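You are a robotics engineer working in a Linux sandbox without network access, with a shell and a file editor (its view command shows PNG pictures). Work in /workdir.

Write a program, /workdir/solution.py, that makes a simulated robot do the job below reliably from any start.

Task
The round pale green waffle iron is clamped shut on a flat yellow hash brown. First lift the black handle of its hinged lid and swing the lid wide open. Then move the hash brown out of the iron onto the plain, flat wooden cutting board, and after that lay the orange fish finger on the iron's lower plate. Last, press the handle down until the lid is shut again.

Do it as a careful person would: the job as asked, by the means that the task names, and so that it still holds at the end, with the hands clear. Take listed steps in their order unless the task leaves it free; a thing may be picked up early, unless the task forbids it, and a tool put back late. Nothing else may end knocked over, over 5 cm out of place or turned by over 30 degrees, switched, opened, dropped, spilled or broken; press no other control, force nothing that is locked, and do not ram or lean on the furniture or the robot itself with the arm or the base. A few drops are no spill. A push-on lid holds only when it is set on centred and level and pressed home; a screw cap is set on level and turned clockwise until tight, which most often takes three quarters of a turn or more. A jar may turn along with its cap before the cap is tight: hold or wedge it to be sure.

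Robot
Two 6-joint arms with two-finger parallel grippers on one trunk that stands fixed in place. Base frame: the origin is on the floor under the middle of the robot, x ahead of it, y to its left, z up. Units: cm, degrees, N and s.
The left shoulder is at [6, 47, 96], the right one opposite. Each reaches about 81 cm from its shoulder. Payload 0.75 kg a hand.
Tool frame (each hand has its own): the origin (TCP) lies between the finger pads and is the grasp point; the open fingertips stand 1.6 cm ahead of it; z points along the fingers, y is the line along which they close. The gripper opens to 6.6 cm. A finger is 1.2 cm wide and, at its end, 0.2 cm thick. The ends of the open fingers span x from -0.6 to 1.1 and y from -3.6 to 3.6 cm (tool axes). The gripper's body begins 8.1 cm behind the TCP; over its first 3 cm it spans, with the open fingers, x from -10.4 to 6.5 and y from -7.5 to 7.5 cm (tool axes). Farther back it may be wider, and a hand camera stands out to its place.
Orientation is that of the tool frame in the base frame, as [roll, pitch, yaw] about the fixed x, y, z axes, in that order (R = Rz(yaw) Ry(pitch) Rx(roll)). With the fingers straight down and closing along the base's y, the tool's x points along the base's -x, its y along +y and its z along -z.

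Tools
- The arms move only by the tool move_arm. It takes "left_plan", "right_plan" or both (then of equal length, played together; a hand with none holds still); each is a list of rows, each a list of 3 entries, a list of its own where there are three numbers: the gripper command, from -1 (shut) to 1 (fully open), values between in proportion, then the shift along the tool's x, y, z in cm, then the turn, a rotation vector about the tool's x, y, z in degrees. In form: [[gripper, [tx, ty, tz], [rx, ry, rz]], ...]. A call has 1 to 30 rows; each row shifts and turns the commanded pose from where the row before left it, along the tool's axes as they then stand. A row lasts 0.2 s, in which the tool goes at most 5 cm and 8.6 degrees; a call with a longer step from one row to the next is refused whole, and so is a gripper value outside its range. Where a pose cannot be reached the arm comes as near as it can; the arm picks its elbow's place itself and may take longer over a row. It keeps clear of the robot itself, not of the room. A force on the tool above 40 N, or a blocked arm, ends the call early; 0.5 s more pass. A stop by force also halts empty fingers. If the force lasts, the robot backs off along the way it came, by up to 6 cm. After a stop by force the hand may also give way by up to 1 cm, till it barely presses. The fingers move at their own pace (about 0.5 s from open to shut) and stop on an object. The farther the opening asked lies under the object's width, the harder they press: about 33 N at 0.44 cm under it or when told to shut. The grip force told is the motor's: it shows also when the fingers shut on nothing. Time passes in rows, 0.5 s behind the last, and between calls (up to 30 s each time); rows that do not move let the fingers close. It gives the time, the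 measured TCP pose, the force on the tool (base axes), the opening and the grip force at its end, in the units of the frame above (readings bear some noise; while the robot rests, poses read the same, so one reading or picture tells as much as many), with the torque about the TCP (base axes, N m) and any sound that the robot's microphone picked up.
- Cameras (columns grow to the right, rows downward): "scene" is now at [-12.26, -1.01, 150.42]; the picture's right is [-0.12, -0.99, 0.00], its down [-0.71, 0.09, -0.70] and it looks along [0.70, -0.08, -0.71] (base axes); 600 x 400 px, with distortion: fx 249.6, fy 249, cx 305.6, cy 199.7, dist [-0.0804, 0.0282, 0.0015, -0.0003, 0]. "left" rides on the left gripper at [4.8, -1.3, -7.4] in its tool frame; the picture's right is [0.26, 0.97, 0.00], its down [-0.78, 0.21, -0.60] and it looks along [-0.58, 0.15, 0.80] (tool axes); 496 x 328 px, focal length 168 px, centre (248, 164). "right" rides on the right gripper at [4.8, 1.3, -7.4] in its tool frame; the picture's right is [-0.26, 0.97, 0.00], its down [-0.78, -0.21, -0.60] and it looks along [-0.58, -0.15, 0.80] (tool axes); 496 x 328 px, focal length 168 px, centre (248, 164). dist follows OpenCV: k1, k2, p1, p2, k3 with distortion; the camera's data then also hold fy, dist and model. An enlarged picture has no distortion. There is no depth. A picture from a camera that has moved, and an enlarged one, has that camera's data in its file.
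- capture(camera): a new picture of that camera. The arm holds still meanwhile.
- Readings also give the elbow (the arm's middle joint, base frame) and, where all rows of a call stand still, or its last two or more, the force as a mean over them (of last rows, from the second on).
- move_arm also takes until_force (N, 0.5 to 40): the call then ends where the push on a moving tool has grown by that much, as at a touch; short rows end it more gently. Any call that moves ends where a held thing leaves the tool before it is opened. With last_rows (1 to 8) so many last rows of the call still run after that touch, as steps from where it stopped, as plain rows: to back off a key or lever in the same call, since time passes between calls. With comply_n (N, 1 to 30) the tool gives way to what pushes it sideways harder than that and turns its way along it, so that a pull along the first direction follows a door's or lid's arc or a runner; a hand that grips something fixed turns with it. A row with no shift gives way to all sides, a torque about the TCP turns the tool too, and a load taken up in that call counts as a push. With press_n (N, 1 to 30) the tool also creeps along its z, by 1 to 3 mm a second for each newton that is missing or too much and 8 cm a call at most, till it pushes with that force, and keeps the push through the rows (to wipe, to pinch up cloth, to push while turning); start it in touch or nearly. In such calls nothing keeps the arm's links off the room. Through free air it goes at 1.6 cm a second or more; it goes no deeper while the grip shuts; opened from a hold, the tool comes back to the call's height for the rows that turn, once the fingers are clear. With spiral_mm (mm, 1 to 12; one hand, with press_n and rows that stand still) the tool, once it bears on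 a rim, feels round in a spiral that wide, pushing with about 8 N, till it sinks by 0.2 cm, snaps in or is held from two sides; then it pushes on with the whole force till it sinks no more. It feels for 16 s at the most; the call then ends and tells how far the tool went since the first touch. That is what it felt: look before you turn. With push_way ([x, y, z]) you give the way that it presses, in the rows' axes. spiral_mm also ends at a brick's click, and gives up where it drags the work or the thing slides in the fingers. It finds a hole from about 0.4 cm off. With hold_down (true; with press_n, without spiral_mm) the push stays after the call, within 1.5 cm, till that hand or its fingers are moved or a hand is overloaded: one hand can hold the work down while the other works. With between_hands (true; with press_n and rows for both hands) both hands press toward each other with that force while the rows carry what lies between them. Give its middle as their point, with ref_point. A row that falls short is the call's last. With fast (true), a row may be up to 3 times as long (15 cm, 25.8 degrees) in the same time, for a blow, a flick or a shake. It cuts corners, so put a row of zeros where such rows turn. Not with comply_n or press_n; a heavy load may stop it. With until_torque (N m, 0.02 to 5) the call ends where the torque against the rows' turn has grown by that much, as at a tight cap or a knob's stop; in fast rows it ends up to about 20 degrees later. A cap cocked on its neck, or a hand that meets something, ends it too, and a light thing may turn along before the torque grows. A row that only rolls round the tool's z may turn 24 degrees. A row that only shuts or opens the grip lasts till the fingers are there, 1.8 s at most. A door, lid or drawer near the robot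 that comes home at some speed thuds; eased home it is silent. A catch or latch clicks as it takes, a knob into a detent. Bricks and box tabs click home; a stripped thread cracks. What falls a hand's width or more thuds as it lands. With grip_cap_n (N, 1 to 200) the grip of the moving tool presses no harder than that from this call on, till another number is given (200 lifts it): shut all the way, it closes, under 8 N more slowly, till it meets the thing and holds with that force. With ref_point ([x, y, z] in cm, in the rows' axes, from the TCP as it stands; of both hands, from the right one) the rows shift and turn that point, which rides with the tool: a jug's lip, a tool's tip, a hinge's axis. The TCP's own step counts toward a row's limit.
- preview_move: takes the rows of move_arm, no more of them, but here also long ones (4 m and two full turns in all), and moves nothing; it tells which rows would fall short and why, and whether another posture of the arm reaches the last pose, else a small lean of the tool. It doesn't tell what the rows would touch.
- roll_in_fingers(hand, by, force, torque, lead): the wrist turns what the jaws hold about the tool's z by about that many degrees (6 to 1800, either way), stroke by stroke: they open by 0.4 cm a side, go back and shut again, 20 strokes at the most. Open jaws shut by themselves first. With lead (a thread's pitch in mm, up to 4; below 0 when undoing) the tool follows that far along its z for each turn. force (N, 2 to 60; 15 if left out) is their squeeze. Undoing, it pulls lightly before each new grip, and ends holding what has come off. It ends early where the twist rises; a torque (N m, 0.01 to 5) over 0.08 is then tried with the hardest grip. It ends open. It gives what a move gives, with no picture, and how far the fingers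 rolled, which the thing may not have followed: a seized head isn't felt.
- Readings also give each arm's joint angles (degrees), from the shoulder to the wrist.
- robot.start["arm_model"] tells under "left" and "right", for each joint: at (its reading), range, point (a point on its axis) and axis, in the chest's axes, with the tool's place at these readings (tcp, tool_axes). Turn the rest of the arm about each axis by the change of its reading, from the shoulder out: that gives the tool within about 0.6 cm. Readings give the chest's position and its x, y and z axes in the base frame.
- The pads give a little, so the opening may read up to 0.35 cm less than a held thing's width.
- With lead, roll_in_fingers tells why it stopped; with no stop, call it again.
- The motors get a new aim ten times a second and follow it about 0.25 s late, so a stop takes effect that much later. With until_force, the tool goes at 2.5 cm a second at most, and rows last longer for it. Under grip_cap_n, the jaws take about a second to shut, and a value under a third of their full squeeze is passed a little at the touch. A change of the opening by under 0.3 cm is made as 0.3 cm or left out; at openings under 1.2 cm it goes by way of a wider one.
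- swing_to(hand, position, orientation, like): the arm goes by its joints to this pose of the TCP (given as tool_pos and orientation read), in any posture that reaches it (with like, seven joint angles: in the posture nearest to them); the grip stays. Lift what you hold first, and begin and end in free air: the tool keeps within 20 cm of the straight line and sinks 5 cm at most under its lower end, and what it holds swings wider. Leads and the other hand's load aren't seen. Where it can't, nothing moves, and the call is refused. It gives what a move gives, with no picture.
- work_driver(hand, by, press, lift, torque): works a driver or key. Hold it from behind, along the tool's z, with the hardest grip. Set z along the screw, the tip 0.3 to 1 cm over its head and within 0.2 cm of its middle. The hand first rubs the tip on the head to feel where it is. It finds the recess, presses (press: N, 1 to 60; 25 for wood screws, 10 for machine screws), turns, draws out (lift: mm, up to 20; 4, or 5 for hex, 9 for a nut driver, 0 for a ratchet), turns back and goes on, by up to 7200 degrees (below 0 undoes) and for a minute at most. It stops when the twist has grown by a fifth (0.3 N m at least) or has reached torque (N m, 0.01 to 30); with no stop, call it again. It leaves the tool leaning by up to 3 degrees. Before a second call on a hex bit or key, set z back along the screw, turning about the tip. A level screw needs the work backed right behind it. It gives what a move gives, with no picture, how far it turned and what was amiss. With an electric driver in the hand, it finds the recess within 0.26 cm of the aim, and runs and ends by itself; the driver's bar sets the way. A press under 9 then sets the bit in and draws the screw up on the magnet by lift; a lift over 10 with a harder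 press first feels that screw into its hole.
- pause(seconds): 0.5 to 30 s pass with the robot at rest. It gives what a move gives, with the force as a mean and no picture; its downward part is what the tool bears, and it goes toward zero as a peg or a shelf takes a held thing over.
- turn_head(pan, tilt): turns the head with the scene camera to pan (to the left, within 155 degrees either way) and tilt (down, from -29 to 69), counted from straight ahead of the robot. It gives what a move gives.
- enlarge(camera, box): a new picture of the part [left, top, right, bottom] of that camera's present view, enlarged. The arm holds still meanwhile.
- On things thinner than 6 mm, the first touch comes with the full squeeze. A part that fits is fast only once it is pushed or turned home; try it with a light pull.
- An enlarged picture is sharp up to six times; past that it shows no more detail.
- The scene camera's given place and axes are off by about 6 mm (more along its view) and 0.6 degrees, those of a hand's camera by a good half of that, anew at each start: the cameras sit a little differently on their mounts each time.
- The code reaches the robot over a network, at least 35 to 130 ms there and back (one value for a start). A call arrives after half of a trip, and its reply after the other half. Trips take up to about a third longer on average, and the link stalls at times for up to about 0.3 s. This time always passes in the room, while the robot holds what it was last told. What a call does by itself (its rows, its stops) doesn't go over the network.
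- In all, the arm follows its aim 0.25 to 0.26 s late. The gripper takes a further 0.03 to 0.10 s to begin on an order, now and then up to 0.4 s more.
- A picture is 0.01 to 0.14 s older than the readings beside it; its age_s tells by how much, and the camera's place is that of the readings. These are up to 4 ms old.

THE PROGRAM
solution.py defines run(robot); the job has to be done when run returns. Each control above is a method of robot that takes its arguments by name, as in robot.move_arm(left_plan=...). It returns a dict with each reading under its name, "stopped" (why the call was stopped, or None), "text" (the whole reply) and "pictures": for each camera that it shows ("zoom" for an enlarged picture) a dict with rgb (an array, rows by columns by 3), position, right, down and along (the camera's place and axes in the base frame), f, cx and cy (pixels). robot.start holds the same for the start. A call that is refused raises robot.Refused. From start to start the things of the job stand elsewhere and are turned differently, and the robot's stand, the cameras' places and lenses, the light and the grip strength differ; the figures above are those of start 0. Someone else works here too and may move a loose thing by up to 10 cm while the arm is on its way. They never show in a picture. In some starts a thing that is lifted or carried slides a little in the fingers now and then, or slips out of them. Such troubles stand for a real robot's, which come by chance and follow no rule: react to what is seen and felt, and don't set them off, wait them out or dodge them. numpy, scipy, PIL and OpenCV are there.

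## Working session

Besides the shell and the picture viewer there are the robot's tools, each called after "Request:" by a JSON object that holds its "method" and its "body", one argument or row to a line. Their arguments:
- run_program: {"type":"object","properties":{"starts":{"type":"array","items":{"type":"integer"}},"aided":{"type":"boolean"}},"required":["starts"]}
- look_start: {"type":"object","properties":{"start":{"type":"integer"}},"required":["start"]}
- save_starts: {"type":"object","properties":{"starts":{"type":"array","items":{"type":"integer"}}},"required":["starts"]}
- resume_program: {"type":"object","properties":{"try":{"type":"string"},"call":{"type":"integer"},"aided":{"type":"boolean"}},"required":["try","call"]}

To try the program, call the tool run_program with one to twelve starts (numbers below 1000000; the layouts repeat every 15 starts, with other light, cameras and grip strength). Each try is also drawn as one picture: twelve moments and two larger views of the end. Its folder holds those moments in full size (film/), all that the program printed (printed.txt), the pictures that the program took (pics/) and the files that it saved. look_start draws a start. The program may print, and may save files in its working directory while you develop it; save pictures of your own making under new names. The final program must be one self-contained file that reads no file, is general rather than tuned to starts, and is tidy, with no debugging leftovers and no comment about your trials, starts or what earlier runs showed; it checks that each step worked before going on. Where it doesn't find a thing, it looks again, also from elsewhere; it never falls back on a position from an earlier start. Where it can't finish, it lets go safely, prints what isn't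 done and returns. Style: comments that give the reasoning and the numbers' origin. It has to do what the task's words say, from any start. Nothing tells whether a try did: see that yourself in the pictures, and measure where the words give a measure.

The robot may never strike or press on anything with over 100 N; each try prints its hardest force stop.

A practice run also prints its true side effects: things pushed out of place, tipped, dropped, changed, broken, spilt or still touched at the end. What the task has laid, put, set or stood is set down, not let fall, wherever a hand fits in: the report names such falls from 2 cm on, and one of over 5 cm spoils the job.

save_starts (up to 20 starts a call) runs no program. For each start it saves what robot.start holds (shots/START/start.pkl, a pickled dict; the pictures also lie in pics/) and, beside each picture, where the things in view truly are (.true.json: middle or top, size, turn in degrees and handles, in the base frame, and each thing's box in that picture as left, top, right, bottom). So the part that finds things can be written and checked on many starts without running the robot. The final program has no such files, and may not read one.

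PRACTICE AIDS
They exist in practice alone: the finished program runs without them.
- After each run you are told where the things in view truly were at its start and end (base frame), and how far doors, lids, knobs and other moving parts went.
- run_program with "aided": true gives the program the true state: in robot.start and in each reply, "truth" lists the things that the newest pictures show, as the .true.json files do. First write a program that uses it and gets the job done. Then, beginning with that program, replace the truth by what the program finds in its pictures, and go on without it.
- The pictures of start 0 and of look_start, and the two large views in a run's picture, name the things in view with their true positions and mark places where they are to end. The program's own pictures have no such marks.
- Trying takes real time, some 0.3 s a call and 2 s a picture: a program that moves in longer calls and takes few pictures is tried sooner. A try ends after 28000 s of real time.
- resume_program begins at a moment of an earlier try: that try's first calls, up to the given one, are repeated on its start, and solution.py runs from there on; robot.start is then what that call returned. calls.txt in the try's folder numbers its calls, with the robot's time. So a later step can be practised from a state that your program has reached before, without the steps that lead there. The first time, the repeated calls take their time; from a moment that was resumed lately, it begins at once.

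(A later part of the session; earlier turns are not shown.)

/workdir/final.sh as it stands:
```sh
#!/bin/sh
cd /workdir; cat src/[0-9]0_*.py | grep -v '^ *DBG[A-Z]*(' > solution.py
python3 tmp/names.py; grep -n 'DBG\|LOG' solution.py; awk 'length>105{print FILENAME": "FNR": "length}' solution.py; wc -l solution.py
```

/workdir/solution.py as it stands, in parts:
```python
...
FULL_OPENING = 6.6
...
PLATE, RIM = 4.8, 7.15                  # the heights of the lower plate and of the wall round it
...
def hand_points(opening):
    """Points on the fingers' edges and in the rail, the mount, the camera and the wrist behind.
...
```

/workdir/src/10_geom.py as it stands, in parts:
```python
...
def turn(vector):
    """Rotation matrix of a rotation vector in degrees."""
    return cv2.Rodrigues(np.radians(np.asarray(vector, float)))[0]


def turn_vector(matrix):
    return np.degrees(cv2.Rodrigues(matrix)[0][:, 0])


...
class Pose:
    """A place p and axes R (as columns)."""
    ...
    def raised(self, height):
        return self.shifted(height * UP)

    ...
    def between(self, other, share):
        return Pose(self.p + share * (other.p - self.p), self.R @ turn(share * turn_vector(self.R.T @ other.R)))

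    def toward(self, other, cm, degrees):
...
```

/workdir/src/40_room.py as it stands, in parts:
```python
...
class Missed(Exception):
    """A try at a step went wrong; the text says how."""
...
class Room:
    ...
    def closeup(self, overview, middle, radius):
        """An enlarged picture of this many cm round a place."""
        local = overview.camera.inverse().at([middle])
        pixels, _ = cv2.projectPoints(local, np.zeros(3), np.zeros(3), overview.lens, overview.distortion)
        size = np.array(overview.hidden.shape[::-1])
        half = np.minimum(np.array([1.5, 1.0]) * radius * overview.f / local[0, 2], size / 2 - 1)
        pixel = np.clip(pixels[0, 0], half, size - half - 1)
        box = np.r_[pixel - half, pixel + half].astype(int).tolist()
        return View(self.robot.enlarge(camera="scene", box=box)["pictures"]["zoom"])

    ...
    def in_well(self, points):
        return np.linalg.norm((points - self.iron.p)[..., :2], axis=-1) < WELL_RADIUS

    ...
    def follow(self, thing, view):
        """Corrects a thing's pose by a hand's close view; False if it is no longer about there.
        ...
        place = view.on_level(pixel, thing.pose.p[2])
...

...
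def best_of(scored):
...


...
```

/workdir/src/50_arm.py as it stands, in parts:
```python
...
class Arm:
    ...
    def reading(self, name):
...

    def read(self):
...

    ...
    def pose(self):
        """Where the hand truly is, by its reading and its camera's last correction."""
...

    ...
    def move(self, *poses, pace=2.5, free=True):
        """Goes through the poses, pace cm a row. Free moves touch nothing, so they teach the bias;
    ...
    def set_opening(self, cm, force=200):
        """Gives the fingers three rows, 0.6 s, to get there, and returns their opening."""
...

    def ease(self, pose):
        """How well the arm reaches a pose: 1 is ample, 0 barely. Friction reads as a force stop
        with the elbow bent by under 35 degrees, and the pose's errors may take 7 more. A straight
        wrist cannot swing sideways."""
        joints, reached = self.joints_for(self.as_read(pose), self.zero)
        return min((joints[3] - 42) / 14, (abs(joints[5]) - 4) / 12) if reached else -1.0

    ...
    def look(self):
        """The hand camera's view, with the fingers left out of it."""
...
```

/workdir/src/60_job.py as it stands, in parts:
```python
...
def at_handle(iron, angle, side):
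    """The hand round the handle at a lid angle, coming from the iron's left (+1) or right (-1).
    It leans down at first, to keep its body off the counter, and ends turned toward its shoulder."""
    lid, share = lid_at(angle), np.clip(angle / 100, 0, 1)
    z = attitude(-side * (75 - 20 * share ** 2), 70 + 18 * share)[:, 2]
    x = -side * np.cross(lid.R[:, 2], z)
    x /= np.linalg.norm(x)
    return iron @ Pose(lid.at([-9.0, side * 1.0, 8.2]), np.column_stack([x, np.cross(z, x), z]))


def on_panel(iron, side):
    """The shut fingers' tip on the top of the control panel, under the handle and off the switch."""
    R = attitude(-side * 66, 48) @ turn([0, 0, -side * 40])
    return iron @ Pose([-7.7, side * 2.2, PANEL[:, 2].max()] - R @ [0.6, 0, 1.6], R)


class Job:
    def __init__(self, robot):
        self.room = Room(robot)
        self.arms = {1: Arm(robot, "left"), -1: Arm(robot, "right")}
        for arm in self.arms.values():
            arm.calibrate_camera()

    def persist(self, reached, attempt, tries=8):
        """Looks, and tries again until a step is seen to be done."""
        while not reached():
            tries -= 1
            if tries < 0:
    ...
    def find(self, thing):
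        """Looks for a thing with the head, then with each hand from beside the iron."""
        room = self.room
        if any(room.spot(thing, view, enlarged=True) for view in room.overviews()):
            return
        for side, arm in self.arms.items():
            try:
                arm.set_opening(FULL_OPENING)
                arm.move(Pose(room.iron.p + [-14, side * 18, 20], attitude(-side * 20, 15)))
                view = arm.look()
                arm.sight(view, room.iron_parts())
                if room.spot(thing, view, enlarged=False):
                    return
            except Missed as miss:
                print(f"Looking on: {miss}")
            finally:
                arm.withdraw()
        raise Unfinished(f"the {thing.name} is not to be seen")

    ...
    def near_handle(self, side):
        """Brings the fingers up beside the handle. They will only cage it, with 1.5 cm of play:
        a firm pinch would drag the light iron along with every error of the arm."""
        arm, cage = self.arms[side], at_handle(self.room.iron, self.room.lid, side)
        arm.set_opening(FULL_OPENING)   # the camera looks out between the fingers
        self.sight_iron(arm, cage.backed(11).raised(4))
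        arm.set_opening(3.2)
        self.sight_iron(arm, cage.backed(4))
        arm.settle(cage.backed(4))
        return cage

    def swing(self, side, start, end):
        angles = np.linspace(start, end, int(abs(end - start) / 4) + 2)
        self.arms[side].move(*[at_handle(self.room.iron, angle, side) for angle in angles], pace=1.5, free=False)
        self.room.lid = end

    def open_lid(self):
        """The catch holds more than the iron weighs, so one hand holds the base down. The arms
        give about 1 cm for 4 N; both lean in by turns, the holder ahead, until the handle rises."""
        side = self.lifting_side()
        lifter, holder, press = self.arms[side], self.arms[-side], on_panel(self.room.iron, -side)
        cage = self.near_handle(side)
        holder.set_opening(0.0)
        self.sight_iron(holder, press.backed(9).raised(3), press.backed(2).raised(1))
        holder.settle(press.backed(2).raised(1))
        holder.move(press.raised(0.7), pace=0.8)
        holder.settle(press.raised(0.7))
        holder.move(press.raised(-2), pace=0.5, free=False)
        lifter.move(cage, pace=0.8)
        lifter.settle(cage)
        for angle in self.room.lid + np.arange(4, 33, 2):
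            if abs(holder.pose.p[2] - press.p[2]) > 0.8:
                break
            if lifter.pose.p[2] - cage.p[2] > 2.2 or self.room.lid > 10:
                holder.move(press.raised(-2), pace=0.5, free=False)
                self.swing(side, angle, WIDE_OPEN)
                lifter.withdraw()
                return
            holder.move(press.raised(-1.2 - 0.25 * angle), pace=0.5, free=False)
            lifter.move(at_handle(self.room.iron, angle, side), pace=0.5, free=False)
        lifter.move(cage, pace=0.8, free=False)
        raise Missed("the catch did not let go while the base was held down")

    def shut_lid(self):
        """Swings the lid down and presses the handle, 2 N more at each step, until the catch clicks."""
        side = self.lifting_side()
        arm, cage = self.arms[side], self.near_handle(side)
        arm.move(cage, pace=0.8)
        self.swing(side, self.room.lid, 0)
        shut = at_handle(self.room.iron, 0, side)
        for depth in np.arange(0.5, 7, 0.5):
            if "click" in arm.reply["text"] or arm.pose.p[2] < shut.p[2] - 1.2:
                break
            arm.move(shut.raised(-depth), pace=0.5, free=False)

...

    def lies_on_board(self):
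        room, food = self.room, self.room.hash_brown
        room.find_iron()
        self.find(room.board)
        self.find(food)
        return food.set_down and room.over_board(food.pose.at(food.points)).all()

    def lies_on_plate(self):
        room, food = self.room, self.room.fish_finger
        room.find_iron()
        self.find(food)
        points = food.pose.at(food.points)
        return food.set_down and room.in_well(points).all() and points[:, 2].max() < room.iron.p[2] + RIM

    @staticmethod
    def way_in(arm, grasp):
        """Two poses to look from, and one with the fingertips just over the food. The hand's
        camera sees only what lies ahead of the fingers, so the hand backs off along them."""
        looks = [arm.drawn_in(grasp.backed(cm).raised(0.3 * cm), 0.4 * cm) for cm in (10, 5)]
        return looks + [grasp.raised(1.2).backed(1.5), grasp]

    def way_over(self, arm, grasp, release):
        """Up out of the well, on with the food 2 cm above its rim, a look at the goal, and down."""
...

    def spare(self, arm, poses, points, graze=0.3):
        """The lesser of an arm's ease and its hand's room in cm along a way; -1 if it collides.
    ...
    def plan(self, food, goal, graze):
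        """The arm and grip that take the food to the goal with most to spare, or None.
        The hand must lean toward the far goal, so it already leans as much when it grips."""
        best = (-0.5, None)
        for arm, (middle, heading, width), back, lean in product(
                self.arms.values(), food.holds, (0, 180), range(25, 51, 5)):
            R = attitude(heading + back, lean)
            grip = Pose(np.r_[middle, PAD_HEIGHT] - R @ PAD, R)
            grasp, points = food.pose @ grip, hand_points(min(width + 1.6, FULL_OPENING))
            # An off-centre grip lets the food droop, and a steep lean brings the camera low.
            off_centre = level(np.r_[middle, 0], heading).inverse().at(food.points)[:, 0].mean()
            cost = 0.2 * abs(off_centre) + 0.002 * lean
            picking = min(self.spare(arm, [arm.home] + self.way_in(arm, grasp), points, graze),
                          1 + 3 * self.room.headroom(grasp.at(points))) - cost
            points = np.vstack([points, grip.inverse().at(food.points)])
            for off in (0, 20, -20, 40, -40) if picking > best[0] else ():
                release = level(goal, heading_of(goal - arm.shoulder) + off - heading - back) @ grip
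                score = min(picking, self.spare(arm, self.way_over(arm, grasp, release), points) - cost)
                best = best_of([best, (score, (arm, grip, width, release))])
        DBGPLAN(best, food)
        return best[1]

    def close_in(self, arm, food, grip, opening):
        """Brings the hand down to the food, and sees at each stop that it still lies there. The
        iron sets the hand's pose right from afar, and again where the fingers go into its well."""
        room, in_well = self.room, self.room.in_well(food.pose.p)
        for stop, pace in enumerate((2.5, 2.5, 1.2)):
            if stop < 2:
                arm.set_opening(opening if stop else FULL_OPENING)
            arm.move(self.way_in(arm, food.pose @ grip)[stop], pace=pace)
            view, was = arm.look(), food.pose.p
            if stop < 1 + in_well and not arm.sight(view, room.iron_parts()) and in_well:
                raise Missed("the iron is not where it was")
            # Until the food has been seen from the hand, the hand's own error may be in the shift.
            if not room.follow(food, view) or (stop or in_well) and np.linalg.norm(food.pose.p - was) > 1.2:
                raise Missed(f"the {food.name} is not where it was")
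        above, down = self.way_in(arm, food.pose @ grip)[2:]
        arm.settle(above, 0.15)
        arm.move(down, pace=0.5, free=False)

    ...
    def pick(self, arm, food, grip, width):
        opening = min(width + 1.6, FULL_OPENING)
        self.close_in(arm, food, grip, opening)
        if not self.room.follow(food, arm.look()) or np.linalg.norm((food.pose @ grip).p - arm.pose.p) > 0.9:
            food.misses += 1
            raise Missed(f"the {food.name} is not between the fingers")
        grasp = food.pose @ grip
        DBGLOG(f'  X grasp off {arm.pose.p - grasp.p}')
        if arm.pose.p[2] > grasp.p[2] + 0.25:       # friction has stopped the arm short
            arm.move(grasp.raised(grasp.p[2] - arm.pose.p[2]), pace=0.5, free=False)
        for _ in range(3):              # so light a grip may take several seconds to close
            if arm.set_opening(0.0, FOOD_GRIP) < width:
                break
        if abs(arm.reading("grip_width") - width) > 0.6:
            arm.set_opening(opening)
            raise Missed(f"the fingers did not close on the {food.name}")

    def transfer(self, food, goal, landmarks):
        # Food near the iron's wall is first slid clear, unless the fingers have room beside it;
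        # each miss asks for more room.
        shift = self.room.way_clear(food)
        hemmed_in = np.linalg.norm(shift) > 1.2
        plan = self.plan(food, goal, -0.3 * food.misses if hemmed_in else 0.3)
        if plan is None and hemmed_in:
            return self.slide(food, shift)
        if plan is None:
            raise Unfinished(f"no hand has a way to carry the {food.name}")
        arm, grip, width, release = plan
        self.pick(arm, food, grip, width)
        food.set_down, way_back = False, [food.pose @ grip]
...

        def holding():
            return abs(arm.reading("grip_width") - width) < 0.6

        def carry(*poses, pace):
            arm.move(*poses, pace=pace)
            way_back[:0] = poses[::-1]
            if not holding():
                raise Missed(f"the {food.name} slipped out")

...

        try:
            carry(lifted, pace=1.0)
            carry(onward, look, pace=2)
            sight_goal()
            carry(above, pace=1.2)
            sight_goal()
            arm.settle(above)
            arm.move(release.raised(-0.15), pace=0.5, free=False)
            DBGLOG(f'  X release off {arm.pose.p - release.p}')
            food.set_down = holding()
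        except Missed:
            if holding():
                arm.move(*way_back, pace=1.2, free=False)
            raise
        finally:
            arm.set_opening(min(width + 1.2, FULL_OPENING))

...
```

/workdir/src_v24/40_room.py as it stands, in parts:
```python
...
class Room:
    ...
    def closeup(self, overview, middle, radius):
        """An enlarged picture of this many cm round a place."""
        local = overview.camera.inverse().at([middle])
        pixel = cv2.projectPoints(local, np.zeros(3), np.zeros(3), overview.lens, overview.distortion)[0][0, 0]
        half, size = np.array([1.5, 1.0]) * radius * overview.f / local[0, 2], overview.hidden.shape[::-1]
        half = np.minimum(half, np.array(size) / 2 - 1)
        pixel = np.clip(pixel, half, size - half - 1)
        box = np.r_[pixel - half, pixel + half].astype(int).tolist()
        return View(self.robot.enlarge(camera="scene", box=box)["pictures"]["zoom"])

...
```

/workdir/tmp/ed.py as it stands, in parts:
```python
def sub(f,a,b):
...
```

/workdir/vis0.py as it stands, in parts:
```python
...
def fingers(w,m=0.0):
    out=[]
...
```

```bash
cd /workdir && python3 - <<'EOF'
exec(open('/workdir/tmp/ed.py').read())
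sub('10_geom.py','''        return Pose(self.p + share * (other.p - self.p), self.R @ turn(share * turn_vector(self.R.T @ other.R)))
''','''        spin = turn_vector(self.R.T @ other.R)
        return Pose(self.p + share * (other.p - self.p), self.R @ turn(share * spin))
''')
sub('40_room.py','''        pixels, _ = cv2.projectPoints(local, np.zeros(3), np.zeros(3), overview.lens, overview.distortion)
''','''        still = np.zeros(3)
        pixel = cv2.projectPoints(local, still, still, overview.lens, overview.distortion)[0][0, 0]
''')
sub('40_room.py','pixel = np.clip(pixels[0, 0], half, size - half - 1)','pixel = np.clip(pixel, half, size - half - 1)')
sub('60_job.py','''    It leans down at first, to keep its body off the counter, and ends turned toward its shoulder."""
''','''    It leans down at first, to keep its body off the counter, and ends turned toward its shoulder.
    The TCP is 1.1 cm from the handle's end and 1 cm short of its middle, so the fingertips overlap
    two thirds of its width and stay clear of the lid."""
''')
sub('60_job.py','''    """The shut fingers' tip on the top of the control panel, under the handle and off the switch."""
''','''    """The shut fingers' tip on the top of the control panel, off the switch. The hand comes in
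    slantwise under the handle, rolled so that its body clears the counter and the iron."""
''')
sub('60_job.py','''class Job:
''','''class Job:
    """The steps. Each has a check that looks afresh, and a try that may raise Missed."""

''')
sub('60_job.py','''        """Looks for a thing with the head, then with each hand from beside the iron."""
''','''        """Looks for a thing with the head, then with each hand from above the iron's side, where
        it sees what the iron hides from the head."""
''')
sub('60_job.py','''        """Brings the fingers up beside the handle. They will only cage it, with 1.5 cm of play:
        a firm pinch would drag the light iron along with every error of the arm."""
''','''        """Brings the fingers up beside the handle. They will only cage it, with about 1.5 cm of
        play: a firm pinch would drag the light iron along with every error of the arm."""
''')
sub('60_job.py','''        angles = np.linspace(start, end, int(abs(end - start) / 4) + 2)
        self.arms[side].move(*[at_handle(self.room.iron, angle, side) for angle in angles], pace=1.5, free=False)
''','''        """Leads the handle along its arc, in chords of 4 degrees."""
        angles = np.linspace(start, end, int(abs(end - start) / 4) + 2)
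        arc = [at_handle(self.room.iron, angle, side) for angle in angles]
        self.arms[side].move(*arc, pace=1.5, free=False)
''')
sub('60_job.py','''        for angle in self.room.lid + np.arange(4, 33, 2):
            if abs(holder.pose.p[2] - press.p[2]) > 0.8:
                break
            if lifter.pose.p[2] - cage.p[2] > 2.2 or self.room.lid > 10:
''','''        # Each degree is 0.3 cm at the handle, so 32 degrees are more than a catch's 25 N.
        for angle in self.room.lid + np.arange(4, 33, 2):
            if abs(holder.pose.p[2] - press.p[2]) > 0.8:    # it has slid off, or the base is rising
                break
            # The play in the fingers and the give of the catch explain less than 2.2 cm.
            if lifter.pose.p[2] - cage.p[2] > 2.2 or self.room.lid > 10:
''')
sub('60_job.py','''        """Swings the lid down and presses the handle, 2 N more at each step, until the catch clicks."""
''','''        """Swings the lid down and presses the handle, 2 N more at each step, until the catch clicks
        or the hand has sunk by more than the play in its fingers."""
''')
sub('60_job.py','''    def lies_on_board(self):
''','''    def lies_on_board(self):
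        """Whether the hash brown has been set down, not dropped, and lies wholly on the board."""
''')
sub('60_job.py','''    def lies_on_plate(self):
''','''    def lies_on_plate(self):
        """Whether the fish finger has been set down, and lies in the well so that the lid can shut."""
''')
sub('60_job.py','''        return food.set_down and room.in_well(points).all() and points[:, 2].max() < room.iron.p[2] + RIM
''','''        below_rim = points[:, 2].max() < room.iron.p[2] + RIM
        return food.set_down and room.in_well(points).all() and below_rim
''')
sub('60_job.py','''        """Two poses to look from, and one with the fingertips just over the food. The hand's
        camera sees only what lies ahead of the fingers, so the hand backs off along them."""
''','''        """Two poses to look from, one with the fingertips just over the food, and the grasp. The
        hand's camera sees only what lies ahead of the fingers, so the hand backs off along them."""
''')
sub('60_job.py','''        """The arm and grip that take the food to the goal with most to spare, or None.
        The hand must lean toward the far goal, so it already leans as much when it grips."""
''','''        """The arm, grip, width and release that take the food to the goal with most to spare, or
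        None. The hand must lean toward the far goal, so it already leans as much when it grips."""
''')
sub('60_job.py','''            grasp, points = food.pose @ grip, hand_points(min(width + 1.6, FULL_OPENING))
''','''            grasp, points = food.pose @ grip, hand_points(opening_for(width))
''')
sub('60_job.py','''                score = min(picking, self.spare(arm, self.way_over(arm, grasp, release), points) - cost)
                best = best_of([best, (score, (arm, grip, width, release))])
''','''                carrying = self.spare(arm, self.way_over(arm, grasp, release), points) - cost
                best = best_of([best, (min(picking, carrying), (arm, grip, width, release))])
''')
sub('60_job.py','''            if not room.follow(food, view) or (stop or in_well) and np.linalg.norm(food.pose.p - was) > 1.2:
''','''            allowed = 1.2 if stop or in_well else np.inf
            if not room.follow(food, view) or np.linalg.norm(food.pose.p - was) > allowed:
''')
sub('60_job.py','''        opening = min(width + 1.6, FULL_OPENING)
        self.close_in(arm, food, grip, opening)
        if not self.room.follow(food, arm.look()) or np.linalg.norm((food.pose @ grip).p - arm.pose.p) > 0.9:
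            food.misses += 1
            raise Missed(f"the {food.name} is not between the fingers")
        grasp = food.pose @ grip
''','''        """Sees that the food is between the fingers, and shuts them on it gently."""
        self.close_in(arm, food, grip, opening_for(width))
        seen = self.room.follow(food, arm.look())
        grasp = food.pose @ grip
        if not seen or np.linalg.norm(grasp.p - arm.pose.p) > 0.9:
            food.misses += 1
            raise Missed(f"the {food.name} is not between the fingers")
''')
sub('60_job.py','''        if abs(arm.reading("grip_width") - width) > 0.6:
            arm.set_opening(opening)
''','''        if not arm.holds(width):
            arm.set_opening(opening_for(width))
''')
sub('60_job.py','''        def holding():
            return abs(arm.reading("grip_width") - width) < 0.6

''','')
sub('60_job.py','''            if not holding():
''','''            if not arm.holds(width):
''')
sub('60_job.py','''            food.set_down = holding()
        except Missed:
            if holding():
''','''            food.set_down = arm.holds(width)
        except Missed:
            if arm.holds(width):
''')
sub('60_job.py','''    def transfer(self, food, goal, landmarks):
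        # Food near the iron's wall is first slid clear, unless the fingers have room beside it;
        # each miss asks for more room.
''','''    def transfer(self, food, goal, landmarks):
        """Lays food down on a goal that the hand finds by the landmarks; where that fails, back
        where it was. Food near the iron's wall is first slid clear, unless the fingers have room
        beside it; each miss asks for more room."""
''')
sub('60_job.py','''            arm.move(release.raised(-0.15), pace=0.5, free=False)
''','''            arm.move(release.raised(-0.15), pace=0.5, free=False)   # a touch, of under 1 N
''')
sub('60_job.py','''class Job:
''','''def opening_for(width):
    """Up to 0.8 cm to spare on each side of the food; more would not fit into the well."""
    return min(width + 1.6, FULL_OPENING)


class Job:
''')
sub('50_arm.py','''    def ease(self, pose):
''','''    def holds(self, width):
        """Whether the fingers rest on a thing this wide; their pads give by up to 0.35 cm."""
        return abs(self.reading("grip_width") - width) < 0.6

    def ease(self, pose):
''')
EOF
./final.sh; sed -n '/^# -* the job/,$p' solution.py
```

```text
1121 solution.py
# ---------------------------------------------------------------- the job

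WIDE_OPEN = 98.0        # degrees; the lid's stop is at 100, and pushing on it would rock the iron
PAD_HEIGHT = 0.95       # cm above what the food lies on; the fingertips then clear that by 0.1
FOOD_GRIP = 4.5         # N; soft food dents from 7 N on, and the first touch overshoots a little


def at_handle(iron, angle, side):
    """The hand round the handle at a lid angle, coming from the iron's left (+1) or right (-1).
    It leans down at first, to keep its body off the counter, and ends turned toward its shoulder.
    The TCP is 1.1 cm from the handle's end and 1 cm short of its middle, so the fingertips overlap
    two thirds of its width and stay clear of the lid."""
    lid, share = lid_at(angle), np.clip(angle / 100, 0, 1)
    z = attitude(-side * (75 - 20 * share ** 2), 70 + 18 * share)[:, 2]
    x = -side * np.cross(lid.R[:, 2], z)
    x /= np.linalg.norm(x)
    return iron @ Pose(lid.at([-9.0, side * 1.0, 8.2]), np.column_stack([x, np.cross(z, x), z]))


def on_panel(iron, side):
    """The shut fingers' tip on the top of the control panel, off the switch. The hand comes in
    slantwise under the handle, rolled so that its body clears the counter and the iron."""
    R = attitude(-side * 66, 48) @ turn([0, 0, -side * 40])
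    return iron @ Pose([-7.7, side * 2.2, PANEL[:, 2].max()] - R @ [0.6, 0, 1.6], R)


def opening_for(width):
    """Up to 0.8 cm to spare on each side of the food; more would not fit into the well."""
    return min(width + 1.6, FULL_OPENING)


class Job:
    """The steps. Each has a check that looks afresh, and a try that may raise Missed."""

    def __init__(self, robot):
        self.room = Room(robot)
        self.arms = {1: Arm(robot, "left"), -1: Arm(robot, "right")}
        for arm in self.arms.values():
            arm.calibrate_camera()

    def persist(self, reached, attempt, tries=8):
        """Looks, and tries again until a step is seen to be done."""
        while not reached():
            tries -= 1
            if tries < 0:
                raise Unfinished("it failed at every try")
            try:
                attempt()
            except Missed as miss:
                print(f"Trying again: {miss}")
            finally:
                for arm in self.arms.values():
                    arm.withdraw()

    def find(self, thing):
        """Looks for a thing with the head, then with each hand from above the iron's side, where
        it sees what the iron hides from the head."""
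        room = self.room
        if any(room.spot(thing, view, enlarged=True) for view in room.overviews()):
            return
        for side, arm in self.arms.items():
            try:
                arm.set_opening(FULL_OPENING)
                arm.move(Pose(room.iron.p + [-14, side * 18, 20], attitude(-side * 20, 15)))
                view = arm.look()
                arm.sight(view, room.iron_parts())
                if room.spot(thing, view, enlarged=False):
                    return
            except Missed as miss:
                print(f"Looking on: {miss}")
            finally:
                arm.withdraw()
        raise Unfinished(f"the {thing.name} is not to be seen")

    def sight_iron(self, arm, *poses):
        """Closes in on the iron. At each pose it makes sure that the iron is still there, and
        goes on only once a look has shown the hand near where it should be."""
        for pose in poses:
            for _ in range(3):
                arm.move(pose)
                if not arm.sight(arm.look(), self.room.iron_parts()):
                    raise Missed("the iron is not where it was")
                if np.linalg.norm(arm.pose.p - pose.p) < 1.2:
                    break

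    # ---- the lid

    def stands_open(self):
        """From about upright on, the lid stays open by itself."""
        self.room.find_iron()
        return self.room.lid > 88

    def is_shut(self):
        """A lid that only rests on its catch gapes by 2 degrees."""
        self.room.find_iron()
        return self.room.lid < 1.0

    def lifting_side(self):
        """The side whose arm follows the handle more easily while the other holds the base."""
        def ease(side):
            arc = [at_handle(self.room.iron, angle, side) for angle in (0, 50, WIDE_OPEN)]
            return min([self.arms[side].ease(pose) for pose in arc]
                       + [self.arms[-side].ease(on_panel(self.room.iron, -side))])

        return max(self.arms, key=ease)

    def near_handle(self, side):
        """Brings the fingers up beside the handle. They will only cage it, with about 1.5 cm of
        play: a firm pinch would drag the light iron along with every error of the arm."""
        arm, cage = self.arms[side], at_handle(self.room.iron, self.room.lid, side)
        arm.set_opening(FULL_OPENING)   # the camera looks out between the fingers
        self.sight_iron(arm, cage.backed(11).raised(4))
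        arm.set_opening(3.2)
        self.sight_iron(arm, cage.backed(4))
        arm.settle(cage.backed(4))
        return cage

    def swing(self, side, start, end):
        """Leads the handle along its arc, in chords of 4 degrees."""
        angles = np.linspace(start, end, int(abs(end - start) / 4) + 2)
        arc = [at_handle(self.room.iron, angle, side) for angle in angles]
        self.arms[side].move(*arc, pace=1.5, free=False)
        self.room.lid = end

    def open_lid(self):
        """The catch holds more than the iron weighs, so one hand holds the base down. The arms
        give about 1 cm for 4 N; both lean in by turns, the holder ahead, until the handle rises."""
        side = self.lifting_side()
        lifter, holder, press = self.arms[side], self.arms[-side], on_panel(self.room.iron, -side)
        cage = self.near_handle(side)
        holder.set_opening(0.0)
        self.sight_iron(holder, press.backed(9).raised(3), press.backed(2).raised(1))
        holder.settle(press.backed(2).raised(1))
        holder.move(press.raised(0.7), pace=0.8)
        holder.settle(press.raised(0.7))
        holder.move(press.raised(-2), pace=0.5, free=False)
        lifter.move(cage, pace=0.8)
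        lifter.settle(cage)
        # Each degree is 0.3 cm at the handle, so 32 degrees are more than a catch's 25 N.
        for angle in self.room.lid + np.arange(4, 33, 2):
            if abs(holder.pose.p[2] - press.p[2]) > 0.8:    # it has slid off, or the base is rising
                break
            # The play in the fingers and the give of the catch explain less than 2.2 cm.
            if lifter.pose.p[2] - cage.p[2] > 2.2 or self.room.lid > 10:
                holder.move(press.raised(-2), pace=0.5, free=False)
                self.swing(side, angle, WIDE_OPEN)
                lifter.withdraw()
                return
            holder.move(press.raised(-1.2 - 0.25 * angle), pace=0.5, free=False)
            lifter.move(at_handle(self.room.iron, angle, side), pace=0.5, free=False)
        lifter.move(cage, pace=0.8, free=False)
        raise Missed("the catch did not let go while the base was held down")

    def shut_lid(self):
        """Swings the lid down and presses the handle, 2 N more at each step, until the catch clicks
        or the hand has sunk by more than the play in its fingers."""
        side = self.lifting_side()
        arm, cage = self.arms[side], self.near_handle(side)
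        arm.move(cage, pace=0.8)
        self.swing(side, self.room.lid, 0)
        shut = at_handle(self.room.iron, 0, side)
        for depth in np.arange(0.5, 7, 0.5):
            if "click" in arm.reply["text"] or arm.pose.p[2] < shut.p[2] - 1.2:
                break
            arm.move(shut.raised(-depth), pace=0.5, free=False)

    # ---- the food

    def lies_on_board(self):
        """Whether the hash brown has been set down, not dropped, and lies wholly on the board."""
        room, food = self.room, self.room.hash_brown
        room.find_iron()
        self.find(room.board)
        self.find(food)
        return food.set_down and room.over_board(food.pose.at(food.points)).all()

    def lies_on_plate(self):
        """Whether the fish finger has been set down, and lies in the well so that the lid can shut."""
        room, food = self.room, self.room.fish_finger
        room.find_iron()
        self.find(food)
        points = food.pose.at(food.points)
        below_rim = points[:, 2].max() < room.iron.p[2] + RIM
        return food.set_down and room.in_well(points).all() and below_rim

    @staticmethod
    def way_in(arm, grasp):
        """Two poses to look from, one with the fingertips just over the food, and the grasp. The
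        hand's camera sees only what lies ahead of the fingers, so the hand backs off along them."""
        looks = [arm.drawn_in(grasp.backed(cm).raised(0.3 * cm), 0.4 * cm) for cm in (10, 5)]
        return looks + [grasp.raised(1.2).backed(1.5), grasp]

    def way_over(self, arm, grasp, release):
        """Up out of the well, on with the food 2 cm above its rim, a look at the goal, and down."""
        lifted, look = grasp.raised(2.6).backed(1.6), self.way_in(arm, release)[0]
        onward = lifted.between(look, 0.3)
        onward = onward.raised(max(0, self.room.iron.p[2] + RIM + 3.8 - onward.p[2]))
        return [lifted, onward, look, release.raised(2).backed(1.2), release]

    def spare(self, arm, poses, points, graze=0.3):
        """The lesser of an arm's ease and its hand's room in cm along a way; -1 if it collides.
        A slight graze is borne: the arm yields by 0.3 cm under about 1 N."""
        ease = min(map(arm.ease, poses))
        if ease < -0.5:
            return ease
        way = [step for a, b in zip(poses, poses[1:]) for step in a.toward(b, 3, 10)]
        gap = min(self.room.clearance(step, points) for step in way)
        return min(ease, gap + 0.3) if gap > -graze else -1.0

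    def plan(self, food, goal, graze):
        """The arm, grip, width and release that take the food to the goal with most to spare, or
        None. The hand must lean toward the far goal, so it already leans as much when it grips."""
        best = (-0.5, None)
        for arm, (middle, heading, width), back, lean in product(
                self.arms.values(), food.holds, (0, 180), range(25, 51, 5)):
            R = attitude(heading + back, lean)
            grip = Pose(np.r_[middle, PAD_HEIGHT] - R @ PAD, R)
            grasp, points = food.pose @ grip, hand_points(opening_for(width))
            # An off-centre grip lets the food droop, and a steep lean brings the camera low.
            off_centre = level(np.r_[middle, 0], heading).inverse().at(food.points)[:, 0].mean()
            cost = 0.2 * abs(off_centre) + 0.002 * lean
            picking = min(self.spare(arm, [arm.home] + self.way_in(arm, grasp), points, graze),
                          1 + 3 * self.room.headroom(grasp.at(points))) - cost
            points = np.vstack([points, grip.inverse().at(food.points)])
            for off in (0, 20, -20, 40, -40) if picking > best[0] else ():
                release = level(goal, heading_of(goal - arm.shoulder) + off - heading - back) @ grip
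                carrying = self.spare(arm, self.way_over(arm, grasp, release), points) - cost
                best = best_of([best, (min(picking, carrying), (arm, grip, width, release))])
        return best[1]

    def close_in(self, arm, food, grip, opening):
        """Brings the hand down to the food, and sees at each stop that it still lies there. The
        iron sets the hand's pose right from afar, and again where the fingers go into its well."""
        room, in_well = self.room, self.room.in_well(food.pose.p)
        for stop, pace in enumerate((2.5, 2.5, 1.2)):
            if stop < 2:
                arm.set_opening(opening if stop else FULL_OPENING)
            arm.move(self.way_in(arm, food.pose @ grip)[stop], pace=pace)
            view, was = arm.look(), food.pose.p
            if stop < 1 + in_well and not arm.sight(view, room.iron_parts()) and in_well:
                raise Missed("the iron is not where it was")
            # Until the food has been seen from the hand, the hand's own error may be in the shift.
            allowed = 1.2 if stop or in_well else np.inf
            if not room.follow(food, view) or np.linalg.norm(food.pose.p - was) > allowed:
                raise Missed(f"the {food.name} is not where it was")
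        above, down = self.way_in(arm, food.pose @ grip)[2:]
        arm.settle(above, 0.15)
        arm.move(down, pace=0.5, free=False)

    def slide(self, food, shift):
        """Draws food along with the fingertips on its top. Their rubber drags it only while the
        fingers lean by under 40 degrees, and the better the less they lean."""
        top, opening, ways = food.pose.at([0, 0, food.height]), 1.4, []
        for arm, off, lean in product(self.arms.values(), range(-40, 41, 20), range(10, 41, 5)):
            R = attitude(heading_of(top - arm.shoulder) + off, lean)
            touch = Pose(top - R @ TIP, R)
            way = [arm.home] + self.way_in(arm, touch) + [touch.shifted(shift)]
            spare = self.spare(arm, way, hand_points(opening))
            if spare > -0.5:
                ways.append((min(spare, 0.5) - 0.04 * lean, arm, food.pose.inverse() @ touch))
        if not ways:
            raise Unfinished(f"no hand has a way to the {food.name}")
        _, arm, grip = best_of(ways)
        self.close_in(arm, food, grip, opening)
        pressed = (food.pose @ grip).raised(-1.0)       # about 4 N
        arm.move(pressed, pressed.shifted(shift), pace=0.5, free=False)

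    def pick(self, arm, food, grip, width):
        """Sees that the food is between the fingers, and shuts them on it gently."""
        self.close_in(arm, food, grip, opening_for(width))
        seen = self.room.follow(food, arm.look())
        grasp = food.pose @ grip
        if not seen or np.linalg.norm(grasp.p - arm.pose.p) > 0.9:
            food.misses += 1
            raise Missed(f"the {food.name} is not between the fingers")
        if arm.pose.p[2] > grasp.p[2] + 0.25:       # friction has stopped the arm short
            arm.move(grasp.raised(grasp.p[2] - arm.pose.p[2]), pace=0.5, free=False)
        for _ in range(3):              # so light a grip may take several seconds to close
            if arm.set_opening(0.0, FOOD_GRIP) < width:
                break
        if not arm.holds(width):
            arm.set_opening(opening_for(width))
            raise Missed(f"the fingers did not close on the {food.name}")

    def transfer(self, food, goal, landmarks):
        """Lays food down on a goal that the hand finds by the landmarks; where that fails, back
        where it was. Food near the iron's wall is first slid clear, unless the fingers have room
        beside it; each miss asks for more room."""
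        shift = self.room.way_clear(food)
        hemmed_in = np.linalg.norm(shift) > 1.2
        plan = self.plan(food, goal, -0.3 * food.misses if hemmed_in else 0.3)
        if plan is None and hemmed_in:
            return self.slide(food, shift)
        if plan is None:
            raise Unfinished(f"no hand has a way to carry the {food.name}")
        arm, grip, width, release = plan
        self.pick(arm, food, grip, width)
        food.set_down, way_back = False, [food.pose @ grip]
        lifted, onward, look, above, _ = self.way_over(arm, way_back[0], release)

        def carry(*poses, pace):
            arm.move(*poses, pace=pace)
            way_back[:0] = poses[::-1]
            if not arm.holds(width):
                raise Missed(f"the {food.name} slipped out")

        def sight_goal():
            view = arm.look()
            view.hidden |= view.silhouette((arm.pose @ grip.inverse()).at(food.points), 10)
            if not arm.sight(view, landmarks):
                raise Missed(f"the place for the {food.name} is not where it was")

        try:
            carry(lifted, pace=1.0)
            carry(onward, look, pace=2)
            sight_goal()
            carry(above, pace=1.2)
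            sight_goal()
            arm.settle(above)
            arm.move(release.raised(-0.15), pace=0.5, free=False)   # a touch, of under 1 N
            food.set_down = arm.holds(width)
        except Missed:
            if arm.holds(width):
                arm.move(*way_back, pace=1.2, free=False)
            raise
        finally:
            arm.set_opening(min(width + 1.2, FULL_OPENING))

    def take_out_hash_brown(self):
        board = self.room.board
        self.transfer(self.room.hash_brown, board.pose.p + board.height * UP, board.parts())

    def lay_in_fish_finger(self):
        room = self.room
        self.transfer(room.fish_finger, room.iron.p + PLATE * UP, room.iron_parts())


def run(robot):
    job = Job(robot)
    steps = [("open the lid", job.stands_open, job.open_lid),
             ("move the hash brown onto the board", job.lies_on_board, job.take_out_hash_brown),
             ("lay the fish finger on the plate", job.lies_on_plate, job.lay_in_fish_finger),
             ("shut the lid", job.is_shut, job.shut_lid)]
    # The hash brown lies in the open while the rest is done, so it is looked at once more.
    for k, (name, reached, attempt) in enumerate(steps + steps[1:2]):
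        try:
            job.persist(reached, attempt)
        except (Unfinished, Missed, robot.Refused) as trouble:
            print(f"Not done: {'; '.join([name] + [step[0] for step in steps[k + 1:]])} ({trouble})")
            return
    print("Done.")
```

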